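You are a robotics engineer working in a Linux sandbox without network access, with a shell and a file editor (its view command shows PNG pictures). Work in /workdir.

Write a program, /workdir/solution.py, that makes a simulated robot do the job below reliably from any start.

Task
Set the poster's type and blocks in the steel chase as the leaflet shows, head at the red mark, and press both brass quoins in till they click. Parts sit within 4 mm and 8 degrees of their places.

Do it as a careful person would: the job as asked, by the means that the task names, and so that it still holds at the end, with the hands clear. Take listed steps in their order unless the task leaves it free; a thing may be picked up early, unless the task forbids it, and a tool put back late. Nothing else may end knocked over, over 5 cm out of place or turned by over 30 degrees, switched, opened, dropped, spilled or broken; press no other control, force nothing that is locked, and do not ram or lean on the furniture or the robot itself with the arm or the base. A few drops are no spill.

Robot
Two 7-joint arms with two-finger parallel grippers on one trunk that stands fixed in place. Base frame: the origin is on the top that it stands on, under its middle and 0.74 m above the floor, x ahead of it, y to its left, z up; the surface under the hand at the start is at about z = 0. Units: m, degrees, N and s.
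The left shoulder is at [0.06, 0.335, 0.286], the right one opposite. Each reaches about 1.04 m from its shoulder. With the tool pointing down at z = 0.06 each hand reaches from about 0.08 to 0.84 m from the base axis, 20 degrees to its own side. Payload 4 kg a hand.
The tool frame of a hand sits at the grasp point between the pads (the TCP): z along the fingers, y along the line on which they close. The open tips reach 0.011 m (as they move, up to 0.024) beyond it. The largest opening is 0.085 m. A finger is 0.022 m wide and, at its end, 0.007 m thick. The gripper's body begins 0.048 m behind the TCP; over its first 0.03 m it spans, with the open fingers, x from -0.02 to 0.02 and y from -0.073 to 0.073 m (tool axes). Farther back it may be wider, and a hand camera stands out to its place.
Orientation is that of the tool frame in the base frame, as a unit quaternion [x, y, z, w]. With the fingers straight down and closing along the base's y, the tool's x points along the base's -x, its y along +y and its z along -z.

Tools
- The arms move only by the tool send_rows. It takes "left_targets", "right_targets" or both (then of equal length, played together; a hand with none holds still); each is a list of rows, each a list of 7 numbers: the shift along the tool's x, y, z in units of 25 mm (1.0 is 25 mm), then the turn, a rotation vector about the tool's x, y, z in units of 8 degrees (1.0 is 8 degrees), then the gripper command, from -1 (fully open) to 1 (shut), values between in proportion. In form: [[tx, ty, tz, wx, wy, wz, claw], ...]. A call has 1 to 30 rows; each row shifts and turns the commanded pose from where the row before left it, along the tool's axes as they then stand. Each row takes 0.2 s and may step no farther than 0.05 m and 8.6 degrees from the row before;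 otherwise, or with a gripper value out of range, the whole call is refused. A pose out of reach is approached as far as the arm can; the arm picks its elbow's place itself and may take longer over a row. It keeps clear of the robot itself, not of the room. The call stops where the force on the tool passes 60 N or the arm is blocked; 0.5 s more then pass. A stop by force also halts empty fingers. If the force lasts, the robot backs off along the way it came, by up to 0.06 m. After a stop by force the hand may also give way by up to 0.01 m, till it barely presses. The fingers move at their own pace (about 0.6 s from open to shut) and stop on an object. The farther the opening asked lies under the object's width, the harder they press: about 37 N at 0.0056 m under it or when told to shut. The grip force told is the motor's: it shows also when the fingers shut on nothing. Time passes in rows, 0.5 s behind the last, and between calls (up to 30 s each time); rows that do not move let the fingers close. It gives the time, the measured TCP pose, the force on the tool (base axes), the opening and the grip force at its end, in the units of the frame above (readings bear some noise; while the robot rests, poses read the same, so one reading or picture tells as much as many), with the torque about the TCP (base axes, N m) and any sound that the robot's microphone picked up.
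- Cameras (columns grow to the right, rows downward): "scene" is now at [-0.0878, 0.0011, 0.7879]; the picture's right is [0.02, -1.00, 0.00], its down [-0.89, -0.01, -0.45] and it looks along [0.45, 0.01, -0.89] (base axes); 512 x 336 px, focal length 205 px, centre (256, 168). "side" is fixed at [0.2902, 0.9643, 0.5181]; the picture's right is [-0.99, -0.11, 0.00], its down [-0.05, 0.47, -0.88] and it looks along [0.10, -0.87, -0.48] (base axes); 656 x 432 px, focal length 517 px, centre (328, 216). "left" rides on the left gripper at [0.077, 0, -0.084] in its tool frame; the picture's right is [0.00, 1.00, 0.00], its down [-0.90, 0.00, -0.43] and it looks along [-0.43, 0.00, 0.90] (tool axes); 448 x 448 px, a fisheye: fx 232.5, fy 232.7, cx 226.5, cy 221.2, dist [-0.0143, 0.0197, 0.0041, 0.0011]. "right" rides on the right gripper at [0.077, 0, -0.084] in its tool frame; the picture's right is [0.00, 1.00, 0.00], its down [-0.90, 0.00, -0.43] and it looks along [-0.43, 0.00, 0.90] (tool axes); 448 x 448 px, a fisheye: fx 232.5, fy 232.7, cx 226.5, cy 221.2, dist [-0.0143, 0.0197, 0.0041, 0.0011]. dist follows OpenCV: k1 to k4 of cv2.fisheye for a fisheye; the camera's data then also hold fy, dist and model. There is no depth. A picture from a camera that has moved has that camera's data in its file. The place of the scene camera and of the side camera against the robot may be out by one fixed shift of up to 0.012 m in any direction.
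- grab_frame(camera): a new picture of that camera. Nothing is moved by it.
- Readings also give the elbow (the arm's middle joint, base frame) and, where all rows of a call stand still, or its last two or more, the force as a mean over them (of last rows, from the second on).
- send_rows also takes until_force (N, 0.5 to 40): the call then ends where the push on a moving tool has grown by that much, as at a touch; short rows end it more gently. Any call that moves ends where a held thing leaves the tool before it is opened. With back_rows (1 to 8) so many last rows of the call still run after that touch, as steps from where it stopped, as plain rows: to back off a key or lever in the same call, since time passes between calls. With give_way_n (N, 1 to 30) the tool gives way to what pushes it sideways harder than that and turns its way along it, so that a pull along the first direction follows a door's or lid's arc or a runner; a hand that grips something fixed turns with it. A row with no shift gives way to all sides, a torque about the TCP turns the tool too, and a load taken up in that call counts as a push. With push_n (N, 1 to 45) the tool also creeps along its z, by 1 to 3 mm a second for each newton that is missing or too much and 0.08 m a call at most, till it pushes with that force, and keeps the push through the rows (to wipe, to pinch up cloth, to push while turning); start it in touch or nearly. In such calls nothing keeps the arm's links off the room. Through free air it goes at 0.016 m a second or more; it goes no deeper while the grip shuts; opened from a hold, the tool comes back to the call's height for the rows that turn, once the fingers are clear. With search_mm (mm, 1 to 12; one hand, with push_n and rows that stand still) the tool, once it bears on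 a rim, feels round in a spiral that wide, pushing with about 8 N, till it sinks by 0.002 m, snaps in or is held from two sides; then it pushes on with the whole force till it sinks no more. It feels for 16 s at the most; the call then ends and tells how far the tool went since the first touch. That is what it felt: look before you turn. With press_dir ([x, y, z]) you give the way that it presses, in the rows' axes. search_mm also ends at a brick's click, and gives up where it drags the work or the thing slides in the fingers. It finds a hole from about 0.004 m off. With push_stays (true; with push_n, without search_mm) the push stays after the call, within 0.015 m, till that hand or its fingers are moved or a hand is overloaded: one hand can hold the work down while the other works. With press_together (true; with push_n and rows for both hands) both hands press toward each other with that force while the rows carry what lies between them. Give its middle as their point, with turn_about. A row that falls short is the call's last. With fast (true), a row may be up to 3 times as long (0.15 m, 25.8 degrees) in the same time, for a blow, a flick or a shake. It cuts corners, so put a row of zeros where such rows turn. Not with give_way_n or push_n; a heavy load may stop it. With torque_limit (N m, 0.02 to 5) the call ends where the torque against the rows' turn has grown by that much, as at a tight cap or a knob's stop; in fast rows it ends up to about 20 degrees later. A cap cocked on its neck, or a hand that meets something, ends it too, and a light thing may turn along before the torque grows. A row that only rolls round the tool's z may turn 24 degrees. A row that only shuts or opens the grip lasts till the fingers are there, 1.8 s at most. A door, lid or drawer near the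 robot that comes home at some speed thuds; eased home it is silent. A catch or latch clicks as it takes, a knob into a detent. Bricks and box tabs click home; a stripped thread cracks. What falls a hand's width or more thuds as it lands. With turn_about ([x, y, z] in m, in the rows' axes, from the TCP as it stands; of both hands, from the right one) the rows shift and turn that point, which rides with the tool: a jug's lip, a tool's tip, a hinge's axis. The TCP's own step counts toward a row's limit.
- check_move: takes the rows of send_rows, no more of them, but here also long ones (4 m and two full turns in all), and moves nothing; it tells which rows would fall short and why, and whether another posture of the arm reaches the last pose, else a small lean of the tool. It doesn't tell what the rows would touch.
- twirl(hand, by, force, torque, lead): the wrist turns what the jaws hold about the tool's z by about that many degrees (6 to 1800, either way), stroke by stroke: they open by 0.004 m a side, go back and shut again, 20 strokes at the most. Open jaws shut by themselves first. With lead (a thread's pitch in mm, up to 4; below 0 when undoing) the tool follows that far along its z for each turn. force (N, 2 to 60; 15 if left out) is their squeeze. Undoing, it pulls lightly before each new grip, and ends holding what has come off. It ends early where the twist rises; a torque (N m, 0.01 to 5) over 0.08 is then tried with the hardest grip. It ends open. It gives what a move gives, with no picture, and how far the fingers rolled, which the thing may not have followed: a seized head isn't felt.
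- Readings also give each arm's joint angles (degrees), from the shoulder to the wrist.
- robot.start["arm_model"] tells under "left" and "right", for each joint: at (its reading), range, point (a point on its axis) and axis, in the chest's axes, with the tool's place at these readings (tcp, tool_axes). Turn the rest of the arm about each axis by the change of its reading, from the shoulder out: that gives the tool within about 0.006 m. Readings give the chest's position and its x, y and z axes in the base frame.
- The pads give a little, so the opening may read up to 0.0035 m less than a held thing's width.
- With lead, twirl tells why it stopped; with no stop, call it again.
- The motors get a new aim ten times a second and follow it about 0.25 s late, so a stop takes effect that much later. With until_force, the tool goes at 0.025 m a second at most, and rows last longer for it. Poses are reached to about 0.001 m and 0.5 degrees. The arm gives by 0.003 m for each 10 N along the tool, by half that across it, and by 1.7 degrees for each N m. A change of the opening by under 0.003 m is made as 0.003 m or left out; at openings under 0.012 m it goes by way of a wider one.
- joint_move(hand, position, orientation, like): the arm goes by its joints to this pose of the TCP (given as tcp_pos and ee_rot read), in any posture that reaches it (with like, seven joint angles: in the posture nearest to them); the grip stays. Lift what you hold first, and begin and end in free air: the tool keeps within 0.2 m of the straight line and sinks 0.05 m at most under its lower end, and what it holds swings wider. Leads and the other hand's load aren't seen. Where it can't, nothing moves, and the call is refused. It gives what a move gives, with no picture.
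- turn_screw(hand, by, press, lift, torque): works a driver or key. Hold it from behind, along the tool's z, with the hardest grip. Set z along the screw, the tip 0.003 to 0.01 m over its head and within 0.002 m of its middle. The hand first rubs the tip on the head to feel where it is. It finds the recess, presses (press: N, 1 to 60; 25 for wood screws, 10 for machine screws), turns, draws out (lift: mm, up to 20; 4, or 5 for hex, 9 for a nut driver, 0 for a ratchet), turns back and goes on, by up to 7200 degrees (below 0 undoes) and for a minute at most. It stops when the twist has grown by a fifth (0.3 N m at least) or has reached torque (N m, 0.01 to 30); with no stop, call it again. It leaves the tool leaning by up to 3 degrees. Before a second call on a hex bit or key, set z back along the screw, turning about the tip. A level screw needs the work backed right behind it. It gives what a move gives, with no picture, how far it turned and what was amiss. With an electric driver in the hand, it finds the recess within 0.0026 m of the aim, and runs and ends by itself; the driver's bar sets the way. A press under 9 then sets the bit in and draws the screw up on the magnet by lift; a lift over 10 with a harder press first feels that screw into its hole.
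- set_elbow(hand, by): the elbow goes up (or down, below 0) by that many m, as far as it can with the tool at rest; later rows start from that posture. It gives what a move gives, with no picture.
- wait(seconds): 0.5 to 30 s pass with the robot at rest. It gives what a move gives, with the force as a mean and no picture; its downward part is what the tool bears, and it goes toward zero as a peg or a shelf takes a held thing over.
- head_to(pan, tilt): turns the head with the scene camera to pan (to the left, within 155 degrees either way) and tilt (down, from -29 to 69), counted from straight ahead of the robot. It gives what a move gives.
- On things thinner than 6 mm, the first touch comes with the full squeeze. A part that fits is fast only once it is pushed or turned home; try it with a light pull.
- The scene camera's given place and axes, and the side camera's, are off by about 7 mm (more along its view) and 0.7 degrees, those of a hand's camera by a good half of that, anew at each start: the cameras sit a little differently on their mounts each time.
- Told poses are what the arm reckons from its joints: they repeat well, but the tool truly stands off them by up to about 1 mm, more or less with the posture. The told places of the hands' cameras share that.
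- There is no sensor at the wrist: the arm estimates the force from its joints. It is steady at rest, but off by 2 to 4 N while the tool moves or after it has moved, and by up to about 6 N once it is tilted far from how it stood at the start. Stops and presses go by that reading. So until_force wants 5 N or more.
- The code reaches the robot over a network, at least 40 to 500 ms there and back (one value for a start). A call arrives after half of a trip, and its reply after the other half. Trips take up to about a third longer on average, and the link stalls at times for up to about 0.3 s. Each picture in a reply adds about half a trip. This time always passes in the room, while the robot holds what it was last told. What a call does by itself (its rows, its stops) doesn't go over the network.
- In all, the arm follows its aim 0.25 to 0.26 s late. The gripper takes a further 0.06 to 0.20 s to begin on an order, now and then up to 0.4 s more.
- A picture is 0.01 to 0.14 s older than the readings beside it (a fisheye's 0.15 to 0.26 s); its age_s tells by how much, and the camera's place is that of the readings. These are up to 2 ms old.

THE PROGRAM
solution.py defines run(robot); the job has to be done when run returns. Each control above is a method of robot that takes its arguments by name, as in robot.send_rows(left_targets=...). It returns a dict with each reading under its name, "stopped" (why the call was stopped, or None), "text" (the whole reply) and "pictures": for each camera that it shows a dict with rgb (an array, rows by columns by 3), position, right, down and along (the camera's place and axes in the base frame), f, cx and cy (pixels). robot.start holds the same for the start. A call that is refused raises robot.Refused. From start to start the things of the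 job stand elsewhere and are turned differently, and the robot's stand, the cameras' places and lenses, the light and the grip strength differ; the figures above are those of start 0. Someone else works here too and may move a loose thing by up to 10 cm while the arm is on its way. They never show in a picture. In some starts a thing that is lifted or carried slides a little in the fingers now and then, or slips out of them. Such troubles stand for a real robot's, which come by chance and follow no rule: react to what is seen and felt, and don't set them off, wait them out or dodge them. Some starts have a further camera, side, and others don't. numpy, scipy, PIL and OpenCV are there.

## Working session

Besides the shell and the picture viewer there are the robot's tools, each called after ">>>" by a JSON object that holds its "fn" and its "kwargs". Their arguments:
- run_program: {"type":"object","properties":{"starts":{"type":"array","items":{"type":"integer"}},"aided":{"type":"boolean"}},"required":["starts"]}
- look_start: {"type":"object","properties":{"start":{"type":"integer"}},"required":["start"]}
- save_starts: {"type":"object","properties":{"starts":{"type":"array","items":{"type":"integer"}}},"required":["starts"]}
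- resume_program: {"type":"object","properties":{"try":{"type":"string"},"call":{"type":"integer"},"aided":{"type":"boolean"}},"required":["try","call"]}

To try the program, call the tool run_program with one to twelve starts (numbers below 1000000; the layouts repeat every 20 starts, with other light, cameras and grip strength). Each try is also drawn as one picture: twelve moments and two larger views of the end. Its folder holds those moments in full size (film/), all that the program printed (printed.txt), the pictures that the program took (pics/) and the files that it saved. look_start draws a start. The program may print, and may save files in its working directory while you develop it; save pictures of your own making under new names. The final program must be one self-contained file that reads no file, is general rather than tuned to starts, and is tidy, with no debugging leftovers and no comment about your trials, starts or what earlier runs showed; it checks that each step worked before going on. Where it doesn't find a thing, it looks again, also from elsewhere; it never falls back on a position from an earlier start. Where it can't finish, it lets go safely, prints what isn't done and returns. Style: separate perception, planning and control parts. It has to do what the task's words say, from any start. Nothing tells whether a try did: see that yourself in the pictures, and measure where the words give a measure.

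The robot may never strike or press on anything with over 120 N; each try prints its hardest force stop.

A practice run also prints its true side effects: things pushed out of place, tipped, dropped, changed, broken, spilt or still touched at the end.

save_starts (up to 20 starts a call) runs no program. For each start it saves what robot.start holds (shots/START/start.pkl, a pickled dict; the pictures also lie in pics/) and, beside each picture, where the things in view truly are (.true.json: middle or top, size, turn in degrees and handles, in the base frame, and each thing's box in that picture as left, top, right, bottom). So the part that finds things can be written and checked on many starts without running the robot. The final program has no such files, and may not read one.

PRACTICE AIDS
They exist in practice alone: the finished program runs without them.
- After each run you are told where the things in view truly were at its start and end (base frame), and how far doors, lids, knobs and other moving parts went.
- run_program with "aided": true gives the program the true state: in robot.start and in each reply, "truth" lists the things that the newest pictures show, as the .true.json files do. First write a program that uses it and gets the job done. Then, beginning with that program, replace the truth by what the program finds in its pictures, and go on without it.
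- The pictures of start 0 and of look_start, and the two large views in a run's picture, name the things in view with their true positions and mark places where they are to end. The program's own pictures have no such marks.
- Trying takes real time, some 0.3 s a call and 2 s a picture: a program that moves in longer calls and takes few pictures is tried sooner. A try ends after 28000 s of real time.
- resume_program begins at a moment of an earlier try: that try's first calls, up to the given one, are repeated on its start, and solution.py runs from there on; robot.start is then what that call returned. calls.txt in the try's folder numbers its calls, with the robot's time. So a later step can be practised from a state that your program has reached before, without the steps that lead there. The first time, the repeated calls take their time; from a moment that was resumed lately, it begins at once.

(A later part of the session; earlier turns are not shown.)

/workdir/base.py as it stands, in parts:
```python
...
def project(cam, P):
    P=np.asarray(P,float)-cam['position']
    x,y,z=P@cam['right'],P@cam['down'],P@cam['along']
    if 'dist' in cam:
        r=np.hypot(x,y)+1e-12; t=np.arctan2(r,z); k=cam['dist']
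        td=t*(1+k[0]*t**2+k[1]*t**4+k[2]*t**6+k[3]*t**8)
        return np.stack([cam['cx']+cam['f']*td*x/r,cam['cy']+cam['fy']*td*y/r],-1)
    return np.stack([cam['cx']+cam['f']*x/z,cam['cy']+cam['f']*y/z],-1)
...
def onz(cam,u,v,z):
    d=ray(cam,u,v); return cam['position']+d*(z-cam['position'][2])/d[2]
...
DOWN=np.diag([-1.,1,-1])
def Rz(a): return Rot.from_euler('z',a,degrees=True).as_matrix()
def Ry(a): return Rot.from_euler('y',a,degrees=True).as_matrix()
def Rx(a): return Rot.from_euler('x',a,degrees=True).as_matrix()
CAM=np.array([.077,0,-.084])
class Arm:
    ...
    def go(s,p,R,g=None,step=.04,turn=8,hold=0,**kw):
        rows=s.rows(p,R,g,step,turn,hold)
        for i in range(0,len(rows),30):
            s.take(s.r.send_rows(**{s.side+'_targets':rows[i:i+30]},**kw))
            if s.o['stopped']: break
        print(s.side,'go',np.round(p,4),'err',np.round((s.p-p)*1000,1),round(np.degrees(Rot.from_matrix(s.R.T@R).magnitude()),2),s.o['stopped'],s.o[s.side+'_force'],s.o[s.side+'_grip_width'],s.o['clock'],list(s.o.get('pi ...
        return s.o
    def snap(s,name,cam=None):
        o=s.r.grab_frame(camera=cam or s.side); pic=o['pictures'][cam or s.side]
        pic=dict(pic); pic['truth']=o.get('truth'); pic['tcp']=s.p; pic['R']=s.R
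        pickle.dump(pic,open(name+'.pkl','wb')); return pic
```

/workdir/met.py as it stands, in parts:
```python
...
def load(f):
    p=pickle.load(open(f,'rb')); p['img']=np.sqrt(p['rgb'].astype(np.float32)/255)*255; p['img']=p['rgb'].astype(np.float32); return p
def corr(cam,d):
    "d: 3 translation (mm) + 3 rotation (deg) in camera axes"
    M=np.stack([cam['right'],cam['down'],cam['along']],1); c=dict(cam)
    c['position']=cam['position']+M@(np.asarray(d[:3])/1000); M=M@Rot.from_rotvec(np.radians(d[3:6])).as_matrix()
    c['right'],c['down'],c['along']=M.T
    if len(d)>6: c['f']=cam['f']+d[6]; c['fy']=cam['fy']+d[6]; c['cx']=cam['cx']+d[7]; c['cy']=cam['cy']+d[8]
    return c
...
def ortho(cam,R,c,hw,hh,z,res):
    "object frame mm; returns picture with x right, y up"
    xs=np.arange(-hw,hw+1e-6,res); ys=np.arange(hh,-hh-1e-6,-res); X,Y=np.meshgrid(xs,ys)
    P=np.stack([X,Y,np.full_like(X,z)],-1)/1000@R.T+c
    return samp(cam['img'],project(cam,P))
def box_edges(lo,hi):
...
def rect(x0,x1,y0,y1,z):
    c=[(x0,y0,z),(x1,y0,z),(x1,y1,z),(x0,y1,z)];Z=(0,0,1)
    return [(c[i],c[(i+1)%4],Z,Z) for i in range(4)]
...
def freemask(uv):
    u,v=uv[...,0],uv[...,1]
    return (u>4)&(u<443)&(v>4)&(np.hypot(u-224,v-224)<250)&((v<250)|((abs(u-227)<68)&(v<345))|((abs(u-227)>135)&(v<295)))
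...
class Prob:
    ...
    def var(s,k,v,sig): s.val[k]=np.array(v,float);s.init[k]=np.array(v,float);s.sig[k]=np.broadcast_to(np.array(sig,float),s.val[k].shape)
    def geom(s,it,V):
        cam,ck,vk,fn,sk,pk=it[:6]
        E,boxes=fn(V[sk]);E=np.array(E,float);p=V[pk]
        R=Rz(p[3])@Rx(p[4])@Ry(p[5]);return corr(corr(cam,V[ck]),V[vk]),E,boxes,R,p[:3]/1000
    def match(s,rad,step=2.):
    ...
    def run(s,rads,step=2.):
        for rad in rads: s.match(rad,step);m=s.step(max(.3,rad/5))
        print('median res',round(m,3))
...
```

View /workdir/v/a.png

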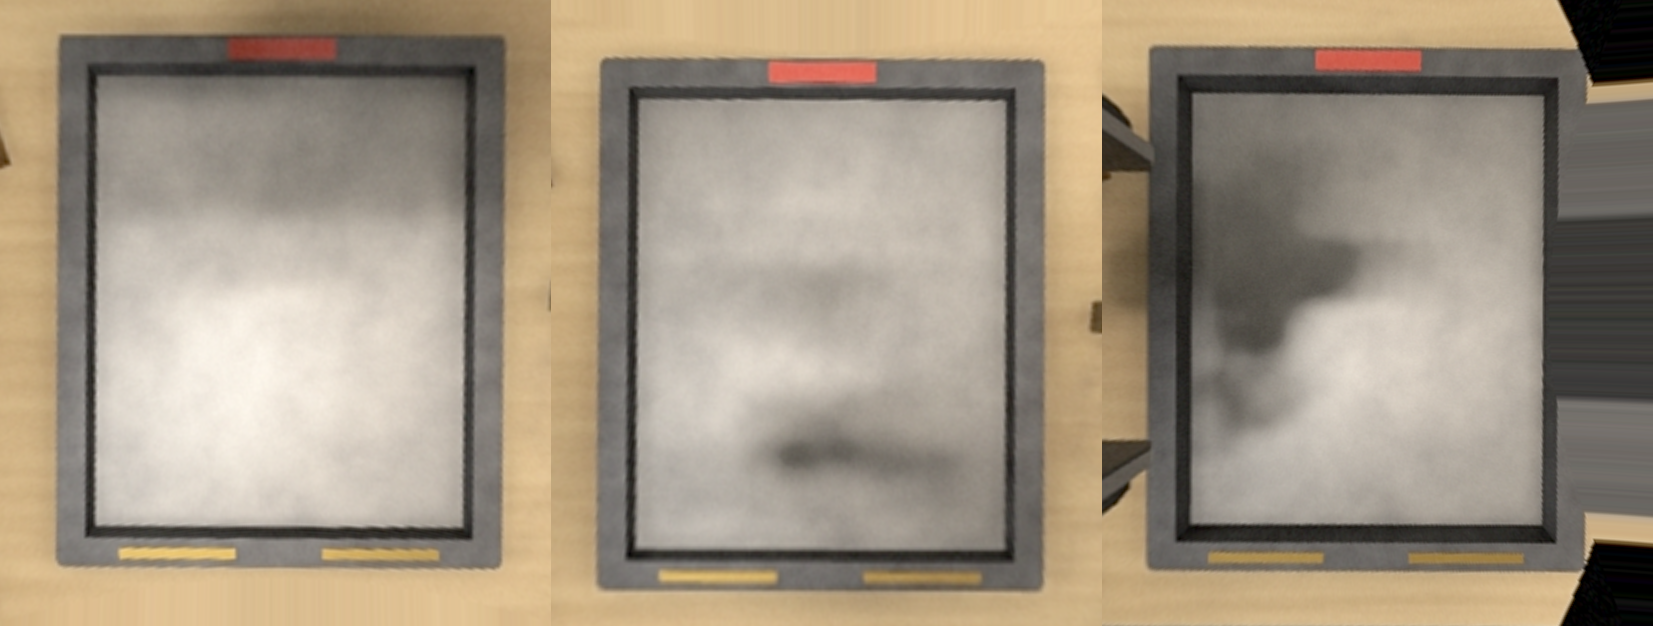

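```bash
cd /workdir; cat > m2.py <<'E'
from met import *
C=[load('runs/005_start0/c%02d.pkl'%k) for k in range(28)]
pts={0:[(59,36),(505,36),(503,568),(56,566)],3:[(50,58),(493,61),(493,589),(46,589)],6:[(47,46),(483,50),(482,571),(45,570)]}
W=lambda x,y:Rz(-90)@np.array([x,y,16])/1000+[.37,.08,.006]
def f(d):
    r=[]
    for k,l in pts.items():
        for (u,v),(sx,sy) in zip(l,[(-1,1),(1,1),(1,-1),(-1,-1)]):
            r+=list(project(C[k],W(u*.4-110,125-v*.4))-project(corr(C[k],d),W(92.5*sx,110.5*sy)))
    return np.r_[r,d[3:]/.5]
o=least_squares(f,np.zeros(6));print(o.x,abs(o.fun).max())
for intr,vs in [(0,0.001),(3,0.001),(0,[.5]*3+[.1]*3),(3,[.5]*3+[.1]*3)]:
    p=Prob();p.var('right',np.r_[o.x,0,0,0],[5]*3+[1]*3+[intr]*3)
    p.var('chase',[92.5,110.5,80.5,98.5,16,2,22.5,100.5,109,18,66,-107,-102],[3,3,3,3,0,3]+[3]*7)
    p.var('cp',[370,80,6,-90,0,0],[3,3,3,3,1,1])
    for k in range(15):
        p.var('v%d'%k,np.zeros(6),vs);p.items.append((C[k],'right','v%d'%k,chase,'chase','cp'))
    p.run([3,3,2,2,1.5])
    for k in ('right','chase','cp'): print(k,p.val[k])
for k in range(15): print(p.val['v%d'%k])
E
time python3 m2.py
```

```text
[ 1.34 -0.31 -8.64  0.14  0.19 -0.14] 0.9037342769257464
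median res 0.148
right [ 1.06 -0.11 -7.72  0.26  0.24 -0.02  0.    0.    0.  ]
chase [  92.25  110.11   80.2    98.07   16.      4.58   22.18  100.28  110.19   17.91   66.19 -106.48 -102.33]
cp [369.97  80.18   6.31 -90.16  -0.1   -0.01]
median res 0.143
right [ 0.91  0.05 -7.61  0.09  0.04 -0.02 -0.17 -0.9   0.8 ]
chase [  92.25  110.1    80.21   98.06   16.      4.56   22.17  100.29  110.18   17.92   66.19 -106.48 -102.32]
cp [369.97  80.19   6.34 -90.19  -0.1   -0.02]
median res 0.095
right [ 1.62  0.24 -8.92  0.19  0.12 -0.05  0.    0.    0.  ]
chase [  92.29  110.18   80.23   98.13   16.      4.57   22.18  100.32  110.24   17.92   66.23 -106.57 -102.39]
cp [369.97  80.24   7.52 -90.2   -0.08  -0.04]
median res 0.09
right [ 1.97  0.58 -9.25  0.01  0.28  0.    0.73  1.03  1.22]
chase [  92.11  109.93   80.09   97.94   16.      4.57   22.15  100.12  110.01   17.9    66.08 -106.34 -102.17]
cp [369.98  80.25   7.51 -90.25  -0.09  -0.02]
[ 0.34 -0.09  0.12  0.09 -0.01 -0.01]
[ 0.12  0.36 -0.24  0.07  0.01  0.1 ]
[ 0.13  0.01 -0.16  0.05 -0.02  0.03]
[ 0.23 -0.25 -0.01  0.03 -0.07  0.01]
[ 0.02  0.05  0.05 -0.   -0.04  0.08]
[-0.18  0.02 -0.01  0.   -0.01  0.06]
[-0.33 -0.01  0.11  0.01 -0.02  0.03]
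[-0.2  -0.05  0.04 -0.1   0.03 -0.05]
[-0.05  0.11  0.07  0.05 -0.04 -0.06]
[-0.32  0.21  0.13 -0.14  0.07 -0.01]
[-0.23 -0.11  0.07  0.11 -0.    0.06]
[ 0.28  0.11 -0.3   0.03  0.06 -0.03]
[ 0.15 -0.27 -0.33 -0.18  0.03 -0.12]
[-0.16 -0.12  0.05 -0.01 -0.03 -0.11]
[0.2  0.06 0.42 0.01 0.05 0.  ]
real	0m6.886s
user	0m9.009s
sys	0m0.189s
```

```bash
cd /workdir; cat base.py > solution.py; cat >> solution.py <<'E'
import sys
def run(robot):
    sys.stdout=open('log.txt','w')
    a=Arm(robot,'right')
    b=Arm(robot,'left')
    sd=robot.start['pictures']['side']
    z=sd['down']; 
    for i,(x,g,d,off) in enumerate([(-sd['right']*-1,-1,.42,.11),(sd['along']*-1,-1,.42,.11),(sd['along'],-1,.2,.04),(sd['along'],0,.2,.04),(sd['along'],.6,.2,.04),(sd['along'],1,.2,.04)]):
        R=np.stack([x,np.cross(z,x),z],1); R=Rot.from_matrix(R).as_matrix()
        if i==2: b.go(b.p,b.R@Rz(90))
        b.go(sd['position']+d*sd['along']+off*z,R,g=g,hold=6)
        b.snap('h%d'%i,'side'); b.snap('g%d'%i)
    for g in (.8,.6,.4,.2,0,-.2,-.4,-.6,-.8,-1): b.go(b.p,b.R,g=g,hold=3)
    b.go([.35,.55,.3],Rz(-270)@DOWN)
    k=0
    def views(a,lst):
        nonlocal k
        for c,h,yaw,tilt in lst:
            R=Rz(yaw)@Ry(-tilt)@DOWN
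            cam=np.array([*c,h])+Rz(yaw)@np.array([-h*math.tan(math.radians(tilt)),0,0])
            a.go(cam-R@CAM,R,hold=2); print(a.o[a.side+'_joint angles'],a.o[a.side+'_elbow'])
            pic=a.snap('c%02d'%k); pic['q']=a.o[a.side+'_joint angles']; pic['side']=a.side; pickle.dump(pic,open('c%02d.pkl'%k,'wb')); k+=1
    c=(0.37,0.08)
    views(a,[(c,.22,0,0),(c,.22,-90,0),((.24,.234),.14,-90,0),((.17,.23),.14,-90,0),((.14,.23),.14,-120,10),((.16,.25),.15,-150,0),((.26,.2),.14,-180,0),((.31,.35),.14,-120,0),((.44,.23),.135,-120,0),((.37,.24),.135,-120,0),((.4,.2),.135,-200,0),(c,.22,-240,0),((.33,-.21),.14,-240,0),((.36,-.3),.14,-240,0),((.44,-.25),.14,-200,0),((.38,-.22),.14,-120,0),((.32,-.15),.14,-60,0),((.25,-.18),.14,0,0),((.22,-.09),.14,0,0)])
    a.go([0.35,-0.5,0.33],Rz(-60)@DOWN)
    views(b,[(c,.22,-270,0),(c,.22,-180,0),(c,.22,-90,0),((.24,-.13),.15,-120,0),((.32,-.17),.14,-160,0),((.4,-.1),.15,-160,0)])
    sys.stdout.close(); sys.stdout=sys.__stdout__
E
```

```text
(no output)
```

>>> {"fn": "run_program", "kwargs": {"starts": [0], "aided": true}}

```text
start 0: the program ran to its end; ended at 106 s after 81 calls; force stops 0; side effects: none; picture: runs/006_start0/film.png
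truly, at the start (base frame, m): steel chase middle [0.37, 0.08, 0.014], turned -90.0 degrees; wood letter p middle [0.37, 0.305, 0.018], turned -84.0 degrees; wood letter r middle [0.132, 0.257, 0.012], turned -167.0 degrees; wood letter i middle [0.315, 0.372, 0.018], turned -41.0 degrees; wood letter n middle [0.465, 0.305, 0.018], turned -97.0 degrees; wood letter t middle [0.491, 0.504, 0.018], turned 44.0 degrees; long spacing stick middle [0.48, -0.13, 0.013], turned -89.0 degrees; fern picture block middle [0.216, -0.088, 0.017], turned -164.0 degrees; short spacing stick middle [0.318, -0.326, 0.013], turned -160.0 degrees; fish picture block middle [0.235, -0.192, 0.018], turned 113.0 degrees; long spacing stick middle [0.422, -0.13, 0.013], turned -92.0 degrees; star ornament middle [0.43, 0.365, 0.018], turned -36.0 degrees; wood letter s middle [0.241, 0.234, 0.018], turned -164.0 degrees; wood letter a middle [0.443, 0.224, 0.018], turned 111.0 degrees; wood letter l middle [0.37, 0.23, 0.018], turned -93.0 degrees; wood letter e middle [0.37, 0.38, 0.018], turned -99.0 degrees
truly, at the end (base frame, m): steel chase middle [0.37, 0.08, 0.014], turned -90.0 degrees; wood letter p middle [0.37, 0.305, 0.018], turned -84.0 degrees; wood letter r middle [0.132, 0.257, 0.012], turned -167.0 degrees; wood letter i middle [0.315, 0.372, 0.018], turned -41.0 degrees; wood letter n middle [0.465, 0.305, 0.018], turned -97.0 degrees; wood letter t middle [0.491, 0.504, 0.018], turned 44.0 degrees; long spacing stick middle [0.48, -0.13, 0.013], turned -89.0 degrees; fern picture block middle [0.216, -0.088, 0.017], turned -164.0 degrees; short spacing stick middle [0.318, -0.326, 0.013], turned -160.0 degrees; fish picture block middle [0.235, -0.192, 0.018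], turned 113.0 degrees; long spacing stick middle [0.422, -0.13, 0.013], turned -92.0 degrees; star ornament middle [0.43, 0.365, 0.018], turned -36.0 degrees; wood letter s middle [0.241, 0.234, 0.018], turned -164.0 degrees; wood letter a middle [0.443, 0.224, 0.018], turned 111.0 degrees; wood letter l middle [0.29, 0.208, 0.018], turned -94.0 degrees; star ornament middle [0.533, 0.362, 0.015], turned 55.0 degrees
```

```bash
cd /workdir; grep go runs/006_start0/log.txt | cut -c1-130 | sed -n 1,28p | awk '{$1=$1};1' | sed 's/None.*\] 0\./ 0./'; cat > m3.py <<'E'
from met import *
ims=[]
for i,(ax,hw,z0,z1,res) in enumerate([(0,130,-300,40,.5),(1,130,-300,40,.5),(1,80,-130,40,.25),(1,80,-130,40,.25),None or (1,80,-130,40,.25)]):
    p=load('runs/006_start0/h%d.pkl'%i);R=p['R']
    M=np.stack([R[:,ax],-R[:,2],np.cross(R[:,ax],-R[:,2])],1)
    im=ortho(p,M,p['tcp']+R[:,2]*(z0+z1)/2000,hw,(z1-z0)/2,0,res)
    im=np.ascontiguousarray((255*(np.clip(im,0,255)/255)**.6)[:,:,::-1].astype(np.uint8))
    st=20 if i<2 else 10
    for x in range(-120,121,st):
        for z in range(-300,41,st): cv2.circle(im,(int((x+hw)/res),int((z-z0)/res)),2 if x==0 or z==0 else 1,(0,0,255),-1)
    ims.append(im)
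cv2.imwrite('v/a.png',np.hstack([ims[0],ims[1],ims[3]]))
E
python3 m3.py
```

```text
left go [0.3247 0.6489 0.2217] err [ 1.1 -0.5 0.5] 0.11  0.0853 3.0 []
left go [0.3247 0.6489 0.2217] err [-0.7 0.6 -0.8] 0.31  0.0853 7.5 []
left go [0.324 0.6495 0.2209] err [-0.2 0.2 0.4] 0.24  0.0853 10.8 []
left go [0.3073 0.8083 0.3879] err [-0.6 -0.4 -0.6] 0.31  0.0853 14.9 []
left go [0.3073 0.8083 0.3879] err [0.1 0. 0.1] 0.21  0.0425 17.2 []
left go [0.3073 0.8083 0.3879] err [0. 0. 0.1] 0.31  0.0173 19.4 []
left go [0.3073 0.8083 0.3879] err [0.1 0. 0. ] 0.21  0.0 21.7 []
left go [0.3074 0.8083 0.3879] err [0. 0. 0.] 0.0  0.0082 23.7 []
left go [0.3074 0.8083 0.3879] err [0. 0. 0.] 0.0  0.0167 25.3 []
left go [0.3074 0.8083 0.3879] err [0. 0. 0.] 0.0  0.0258 26.9 []
left go [0.3074 0.8083 0.3879] err [0. 0. 0.] 0.0  0.034 28.4 []
left go [0.3074 0.8083 0.3879] err [0.1 0. 0. ] 0.0  0.0428 30.0 []
left go [0.3075 0.8083 0.3879] err [-0.1 0. 0. ] 0.0  0.0507 31.6 []
left go [0.3074 0.8083 0.3879] err [0.1 0. 0. ] 0.0  0.0598 33.2 []
left go [0.3075 0.8083 0.3879] err [-0.1 0. 0. ] 0.0  0.068 34.8 []
left go [0.3074 0.8083 0.3879] err [0. 0. 0.] 0.0  0.0768 36.3 []
left go [0.3074 0.8083 0.3879] err [0. 0. 0.] 0.0  0.0847 37.9 []
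left go [0.35 0.55 0.3 ] err [-0.3 1. -1.6] 0.49  0.0847 40.6 []
right go [0.447 0.08 0.136] err [-0.4 -0.3 -0.1] 0.0  0.0853 43.0 []
right go [0.37 0.003 0.136] err [0.7 0.4 0.2] 0.36  0.0853 46.8 []
right go [0.24 0.157 0.056] err [-0.5 -0.1 -0.7] 0.16  0.0853 49.1 []
right go [0.17 0.153 0.056] err [-0.4 0.2 1.1] 0.16  0.0853 50.6 []
right go [0.1071 0.1731 0.0706] err [-0. -0.4 -0.4] 0.15  0.0853 52.5 []
right go [0.0933 0.2115 0.066 ] err [ 1.3 -2.6 0.4] 2.64  0.0853 54.0 []
right go [0.183 0.2 0.056] err [ 0.8 -0.5 0.3] 0.43  0.0853 56.1 []
right go [0.2715 0.2833 0.056 ] err [-1.1 0.6 0.1] 0.28  0.0853 58.8 []
right go [0.4015 0.1633 0.051 ] err [ 0. -0.7 -0.4] 0.2  0.0853 60.9 []
right go [0.3315 0.1733 0.051 ] err [ 0.5 0.9 -0.2] 0.28  0.0853 62.4 []
```

View /workdir/v/a.png

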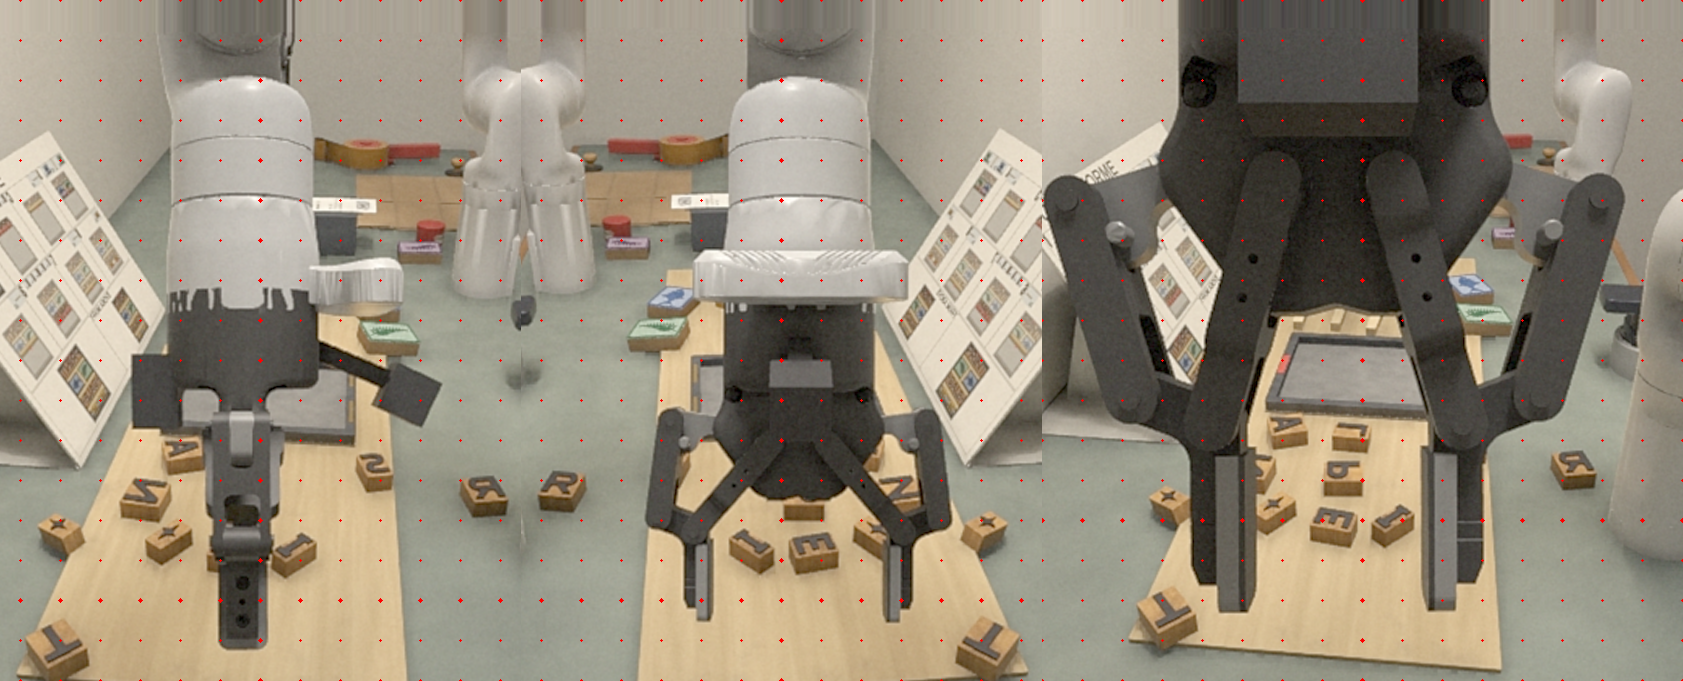

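```bash
cd /workdir
cat > m4.py <<'E'
from met import *
C=[load('runs/005_start0/c%02d.pkl'%k) for k in range(28)]+[load('runs/006_start0/c%02d.pkl'%k) for k in range(25)]
def boxm(v):
    lo,hi=(-v[0]/2,-v[1]/2,0),(v[0]/2,v[1]/2,v[2]);return box_edges(lo,hi),[(lo,hi)]
def quoin(v):
    a=((-v[0]/2,-v[1]/2,0),(v[0]/2,v[1]/2,v[2]));b=((-v[3]/2,-v[4]/2,v[2]),(v[3]/2,v[4]/2,v[5]));return box_edges(*a)+box_edges(*b),[a,b]
def setup():
    p=Prob();p.var('right',[1.6,.2,-8.6,.19,.12,-.05],[5]*3+[1]*3);p.var('left',[1.0,0,-5,0,0,0],[5]*3+[1]*3)
    p.var('chase',[92.3,110.2,80.25,98.2,16,4.5,22.2,100.3,110.2,18,66.2,-106.5,-102.4],[1,1,1,1,0,1]+[1]*7)
    p.var('cp',[370,80.2,6,-90.2,0,0],[3,3,.3,3,.1,.1])
    for k,c in enumerate(C):
        p.var('v%d'%k,np.zeros(6),[.3]*3+[.07]*3)
        if np.linalg.norm(c['position'][:2]-[.37,.08])<.2: p.items.append((c,c['side'],'v%d'%k,chase,'chase','cp'))
    return p
if __name__=='__main__':
    p=setup()
    best=None
    q=Prob();q.val,q.sig,q.init=p.val,p.sig,p.init;q.items=[i for i in p.items if i[1]=='left'][-3:]
    for dz in range(-10,11,3):
        for dx in(-3,0,3):
            for dy in(-3,0,3):
                q.val['left']=np.array([dx,dy,dz,0,0,0.]);q.match(2,6);s=sum(o[5].sum() for o in q.obs)
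                if best is None or s>best[0]: best=(s,q.val['left'])
    p.val['left']=best[1];p.run([3,2,2],4);print(p.val['left'],p.val['right'])
    for k,c in enumerate(C):
        T=c['truth']+[dict(name='quoin',centre=[.317,-.2205,0],size=[.05,.018,.014,.03,.012,.024],yaw=-48-180,foot_top_z=[.015],tilt=0)][:0]
        for t in T:
            if 'chase' in t['name'] or np.linalg.norm(c['position'][:2]-t['centre'][:2])>.13: continue
            n=t['name'].replace('wood letter ','').split()[0];pk=n+str(t['centre'][:2])
            if n not in p.val: p.var(n,np.array(t['size'])*1000-[0,0,2*(t['size'][2]>.02)],1)
            if pk not in p.val:
                p.var(pk,[t['centre'][0]*1000,t['centre'][1]*1000,t['foot_top_z'][0]*1000,t['yaw'],0,0],[2,2,.2,2,.1,.1])
                if t['tilt']:
                    e=Rot.from_matrix(Ry(-t['tilt'])@Rz(t['yaw'])).as_euler('ZXY',degrees=True);p.var(pk,[t['centre'][0]*1000+1.6,t['centre'][1]*1000,5.8,*e],2)
            if n=='star' and t['tilt']: continue
            p.items.append((c,c['side'],'v%d'%k,boxm,n,pk))
    p.run([3,2,2,1.5,1.5,1.5])
    for k in p.val:
        if k[0]!='v': print(k,p.val[k],sum(k in i[1:] for i in p.items))
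    pickle.dump((p.val,p.sig,p.init,[(i[2],i[4],i[5]) for i in p.items]),open('m4.pkl','wb'))
E
time python3 m4.py
```

```text
median res 0.098
[ 1.46  1.59 -2.6   0.44 -0.17  0.25] [ 1.54 -0.26 -8.05  0.21  0.19 -0.18]
median res 0.1
right [ 1.51 -0.5  -7.68  0.19  0.21 -0.22] 84
left [ 1.57  1.21 -2.16  0.45 -0.18  0.23] 53
chase [  92.34  110.23   80.27   98.19   16.      4.54   22.19  100.4   110.29   17.92   66.2  -106.6  -102.41] 31
cp [369.98  80.29   5.97 -90.    -0.08  -0.03] 31
a [36.25 39.97 20.11] 9
a[0.443, 0.224] [442.97 224.17   6.01 110.76  -0.03   0.01] 9
l [24.64 39.64 20.22] 10
l[0.37, 0.23] [369.94 230.13   5.88 -92.98   0.02  -0.01] 9
p [31.71 39.72 20.01] 12
p[0.37, 0.305] [369.92 305.09   6.05 -84.01   0.02   0.02] 12
n [38.69 39.8  19.83] 11
n[0.465, 0.305] [464.9  305.09   5.91 -97.09   0.02   0.02] 11
star [20.9  39.83 19.85] 9
star[0.43, 0.365] [429.9  365.09   5.98 -35.63   0.05   0.  ] 9
fern [71.78 51.87 21.02] 5
fern[0.216, -0.088] [ 218.96  -88.34    5.97 -164.75    1.88    8.08] 5
fish [73.3  52.7  20.23] 7
fish[0.235, -0.192] [ 235.3  -191.92    6.1   113.04    0.07    0.08] 7
long [158.88  13.77  13.36] 13
long[0.422, -0.13] [ 422.22 -129.75    6.01  -91.99    0.07   -0.02] 9
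long[0.48, -0.13] [ 480.32 -129.81    5.98  -89.01    0.02    0.01] 4
i [18.78 39.61 19.9 ] 6
i[0.315, 0.372] [314.92 372.06   6.05 -41.58  -0.    -0.02] 6
t [33.29 40.23 19.8 ] 3
t[0.491, 0.504] [490.92 504.17   6.03  44.05  -0.01  -0.01] 3
e [26.3  39.73 19.99] 7
e[0.37, 0.38] [369.88 380.08   5.92 -98.86   0.02   0.05] 7
s [27.67 39.72 19.93] 7
s[0.291, 0.217] [ 290.79  216.65    6.01 -166.21   -0.01    0.02] 1
r [34.94 39.67 19.88] 4
r[0.132, 0.257] [ 132.32  256.93    0.1  -167.01    0.     -0.05] 4
s[0.241, 0.234] [ 240.77  234.21    6.1  -163.54   -0.01    0.03] 6
l[0.29, 0.208] [290.34 207.97   6.07 -93.96  -0.01  -0.  ] 1
short [14.31 53.55 13.73] 3
short[0.318, -0.326] [ 318.22 -326.29    6.12 -159.95    0.01   -0.01] 3
real	0m9.907s
user	0m11.528s
sys	0m0.278s
```

```bash
cd /workdir; cat > m5.py <<'E'
from m4 import *
V,sig,init,items=pickle.load(open('m4.pkl','rb'))
def face(n,hw,hh,z,res):
    acc=0;W=0
    for vk,sk,pk in items:
        if sk!=n: continue
        c=C[int(vk[1:])];cam=corr(corr(c,V[c['side']]),V[vk]);p=V[pk];R=Rz(p[3])@Rx(p[4])@Ry(p[5])
        P=np.array([[sx*hw,sy*hh,z] for sx in(-.9,.9) for sy in(-.9,.9)])/1000@R.T+p[:3]/1000
        if not freemask(project(cam,P)).all(): continue
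        d=cam['position']-P.mean(0);w=(d@R[:,2]/np.linalg.norm(d))**30
        im=ortho(cam,R,p[:3]/1000,hw,hh,z,res);acc=acc+w*im/im.mean()*120;W+=w
    im=np.ascontiguousarray(np.clip(acc/W,0,255)[:,:,::-1].astype(np.uint8))
    np.save('v/face_%s.npy'%n,im)
    for x in range(-40,41,5):
        for y in range(-30,31,5): cv2.circle(im,(int(round((x+hw)/res)),int(round((hh-y)/res))),2 if x==0 or y==0 else 1,(255,255,0),-1)
    return im
if __name__=='__main__':
    A=[face(n,20,20,23,.1) for n in['t','n','i','r','p','e','l','a','s','star']]
    B=[face(n,40,30,23,.1) for n in['fish','fern']]
    cv2.imwrite('v/a.png',np.vstack([np.hstack(A[:5]),np.hstack(A[5:]),np.hstack(B+[np.zeros((601,403,3),np.uint8)])]))
E
python3 m5.py
```

```text
(no output)
```

View /workdir/v/a.png

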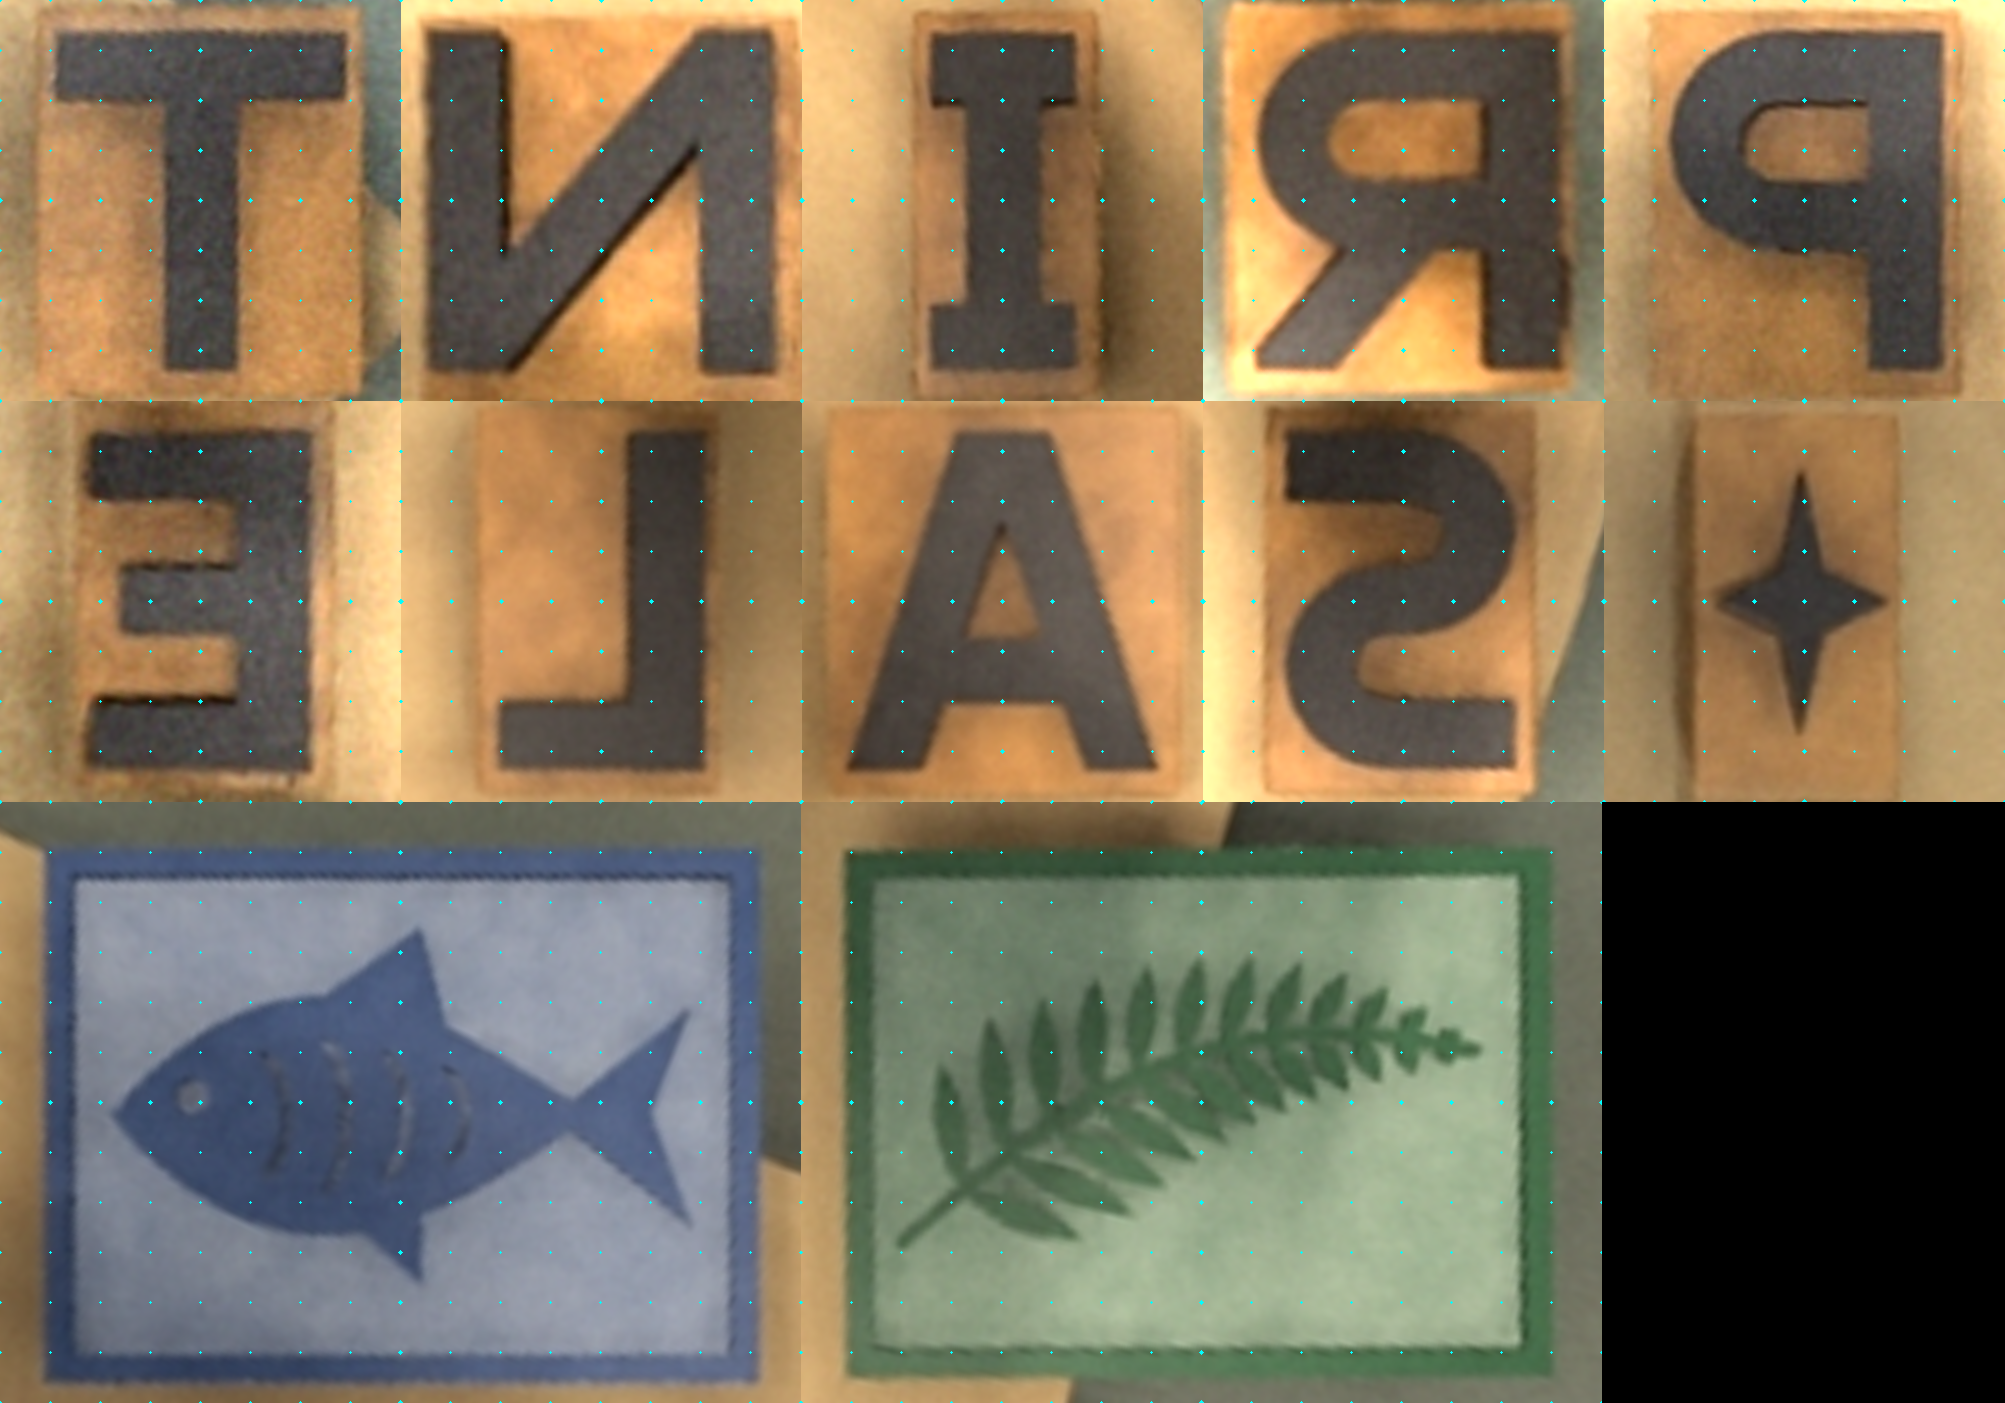

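```bash
cd /workdir; cat > m6.py <<'E'
from m4 import *
import met
V,sig,init,items=pickle.load(open('m4.pkl','rb'))
extra=[load('runs/004_start0/q%d.pkl'%k) for k in(4,5)]+[load('runs/003_start0/leaf9.pkl')]
p=Prob()
for k in('left','right'): p.var(k,V[k],0.01)
cs=[]
for k,c in enumerate(C+extra):
    c.setdefault('side','right');p.var('v%d'%k,V.get('v%d'%k,np.zeros(6)),[.3]*3+[.07]*3)
    if np.linalg.norm(c['position'][:2]-[.32,-.215])<.16: p.items.append((c,c['side'],'v%d'%k,quoin,'quoin','qp'))
p.var('quoin',[47,18,14,27,10,26],3);p.var('qp',[324.8,-210.5,15,-48,90,0],[3,3,2,3,1,.1])
p.run([4,3,3,2,2,1.5,1.5]);print(p.val['quoin'],p.val['qp'])
ims=[]
for it in p.items[:]:
    cam,E,boxes,R,c=p.geom(it,p.val);uv=project(cam,c+R[:,2]*.012)
    if not freemask(uv): continue
    im=cv2.getRectSubPix(cam['rgb'],(100,100),tuple(map(float,uv)));im=cv2.resize(im,None,fx=3.5,fy=3.5,interpolation=cv2.INTER_CUBIC)[:,:,::-1].copy()
    for e in E:
        for q in e[:2]: cv2.circle(im,tuple(((project(cam,R@q/1000+c)-uv+50)*3.5).astype(int).tolist()),1,(255,0,0),-1)
    ims.append(im)
ims=(ims+[ims[0]*0]*10)[:10];cv2.imwrite('v/a.png',np.vstack([np.hstack(ims[:5]),np.hstack(ims[5:])]))
def pic(v):
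    lo,hi=(-v[0]/2,-v[1]/2,0),(v[0]/2,v[1]/2,v[2]);return box_edges(lo,hi)+rect(-v[3],v[3],-v[4],v[4],v[5]),[(lo,hi)]
def board(v): return rect(-v[0],v[0],-v[1],v[1],v[2]),[]
p.items=[];p.var('board',[425,150,6],[9,9,1]);p.var('bp',[370,80,0,-90,0,0],[9,9,.01,1,.01,.01])
s=pickle.load(open('shots/0/start.pkl','rb'))['pictures']['scene']
cn=np.array([onz(s,u/2.5+90,v/2.5+30,.006) for u,v in[(148,247),(598,253),(628,398),(96,392)]]);print(cn*1000)
for k in(0,18,19,16,17,15):
    c=C[k];cam=corr(c,V[c['side']]);im=ortho(cam,Rz(-90),np.array([.37,.08,0]),500,200,6,1);X,Y=np.meshgrid(np.arange(-500,501),np.arange(200,-201,-1))
    ok=freemask(project(cam,np.stack([X,Y,X*0+6],-1)/1000@Rz(-90).T+[.37,.08,0]));w=(im[...,0]>1.35*im[...,2]);t=(~w)&(im[...,1]>im[...,0])
    for nm,e,Z in[('top',w[2:]&t[:-2]&ok[2:],Y[1:-1]),('bot',t[2:]&w[:-2]&ok[2:],Y[1:-1]),('l',w[:,2:]&t[:,:-2]&ok[:,2:],X[:,1:-1]),('r',t[:,2:]&w[:,:-2]&ok[:,2:],X[:,1:-1])]:
        if e.sum()>30: print(k,nm,np.median(Z[e]),end='; ')
E
python3 m6.py
```

```text
median res 0.23
[47.   17.33 13.76 26.69 10.22 24.78] [ 321.83 -208.02   14.88  -46.6    90.21    0.  ]
[[ 508.73  516.77    6.  ]
 [ 508.91 -333.37    6.  ]
 [ 218.29 -339.99    6.  ]
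 [ 214.25  527.46    6.  ]]
0 top 152.0; 18 top 150.0; 18 bot 105.5; 18 l -440.0; 18 r -262.0; 19 top 150.0; 19 bot -151.0; 19 l -288.0; 19 r -259.0; 16 top 152.0; 16 bot -141.0; 16 l 191.0; 16 r 441.5; 17 top 152.0; 17 bot 172.0; 17 r 442.0; 15 bot -145.0; 15 l 194.0; 15 r 178.0; 
```

View /workdir/v/a.png

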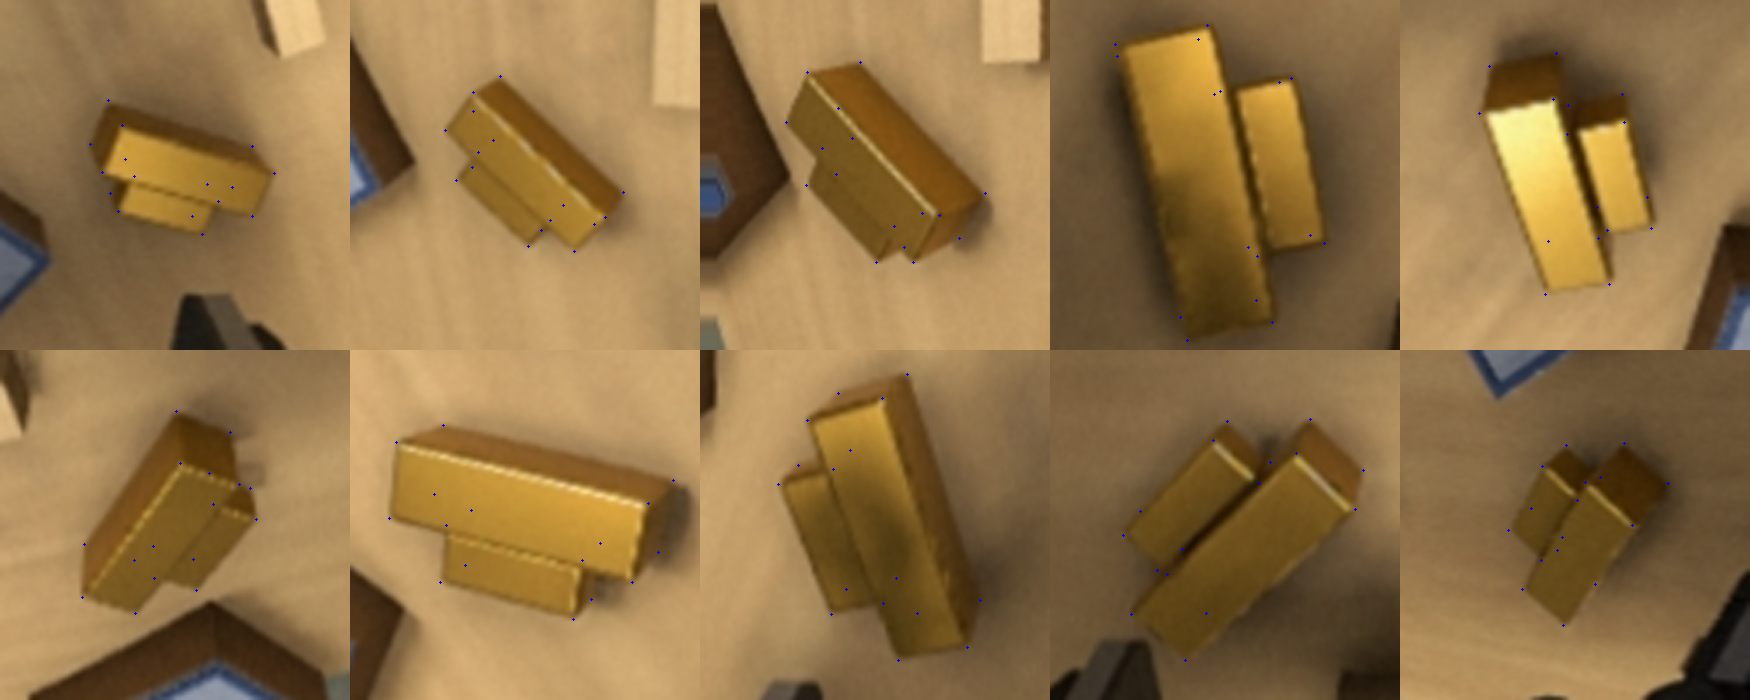

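```bash
cd /workdir; cat > m7.py <<'E'
from m4 import *
import met
V,sig,init,items=pickle.load(open('m4.pkl','rb'))
met.freemask=lambda uv: np.ones(uv.shape[:-1],bool)
def fing(v):
    yi,yo,xf,xn,zt,zn=v;E=[];Z=(1,0,0)
    for s in(-1,1):
        E+=[((xf,s*yi,-20),(xf,s*yi,6),Z,Z),((-6,s*yi,zt),(6,s*yi,zt),Z,Z),((xn,s*(yi+.5),zn),(xn,s*(yo-.5),zn),Z,Z),((xn,s*yo,3),(xn,s*yo,9),Z,Z),((xn,s*yi,-20),(xn,s*yi,6),Z,Z)][:4]
    return E,[]
ims=[]
for side in('left','right'):
    cs=[c for c in C if c['side']==side];c=dict(cs[0]);R=c['R']
    for k in('right','down','along'): c[k]=np.mean([x['R'].T@x[k] for x in cs],0)
    P=np.array([x['R'].T@(x['position']-x['tcp']) for x in cs]);c['position']=P.mean(0);print(P.mean(0)*1000,P.std(0)*1000,c['along']*100,c['right']*100)
    c['img']=np.mean([x['img'] for x in cs],0)
    p=Prob();p.var('c',V[side],.001);p.var('v',np.zeros(6),.001);p.var('f',[42.65,49.6,-11,11,11,9.5],[1,1,1,0,1,1]);p.var('p',np.zeros(6),[0,1,0,0,0,0])
    p.items=[(c,'c','v',fing,'f','p')];p.run([4,3,2,2],1);print(p.val['f'],p.val['p'])
    cam,E,_,R,cc=p.geom(p.items[0],p.val)
    im=cv2.resize(c['img'][245:345,90:365],None,fx=6,fy=6,interpolation=cv2.INTER_CUBIC);im=np.ascontiguousarray((255*(np.clip(im,0,255)/255)**.6)[:,:,::-1].astype(np.uint8))
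    for e in E:
        for t in np.linspace(0,1,6): cv2.circle(im,tuple(((project(cam,(e[0]*t+e[1]*(1-t))/1000+cc)-[90,245]+.5)*6).astype(int).tolist()),1,(0,0,255),-1)
    ims.append(im)
cv2.imwrite('v/a.png',np.vstack(ims)[:600])
E
python3 m7.py
```

```text
[ 75.49  -0.88 -84.82] [0.15 0.15 0.16] [-43.06   0.03  90.25] [ -0.02 100.    -0.04]
median res 0.08
[ 42.64  49.09 -10.85  11.    11.13   7.76] [0.   0.17 0.   0.   0.   0.  ]
[ 75.51   0.23 -84.03] [0.18 0.17 0.2 ] [-43.08  -0.05  90.25] [ -0.04 100.     0.03]
median res 0.079
[ 42.69  49.05 -10.92  11.    10.98   7.44] [0.   0.19 0.   0.   0.   0.  ]
```

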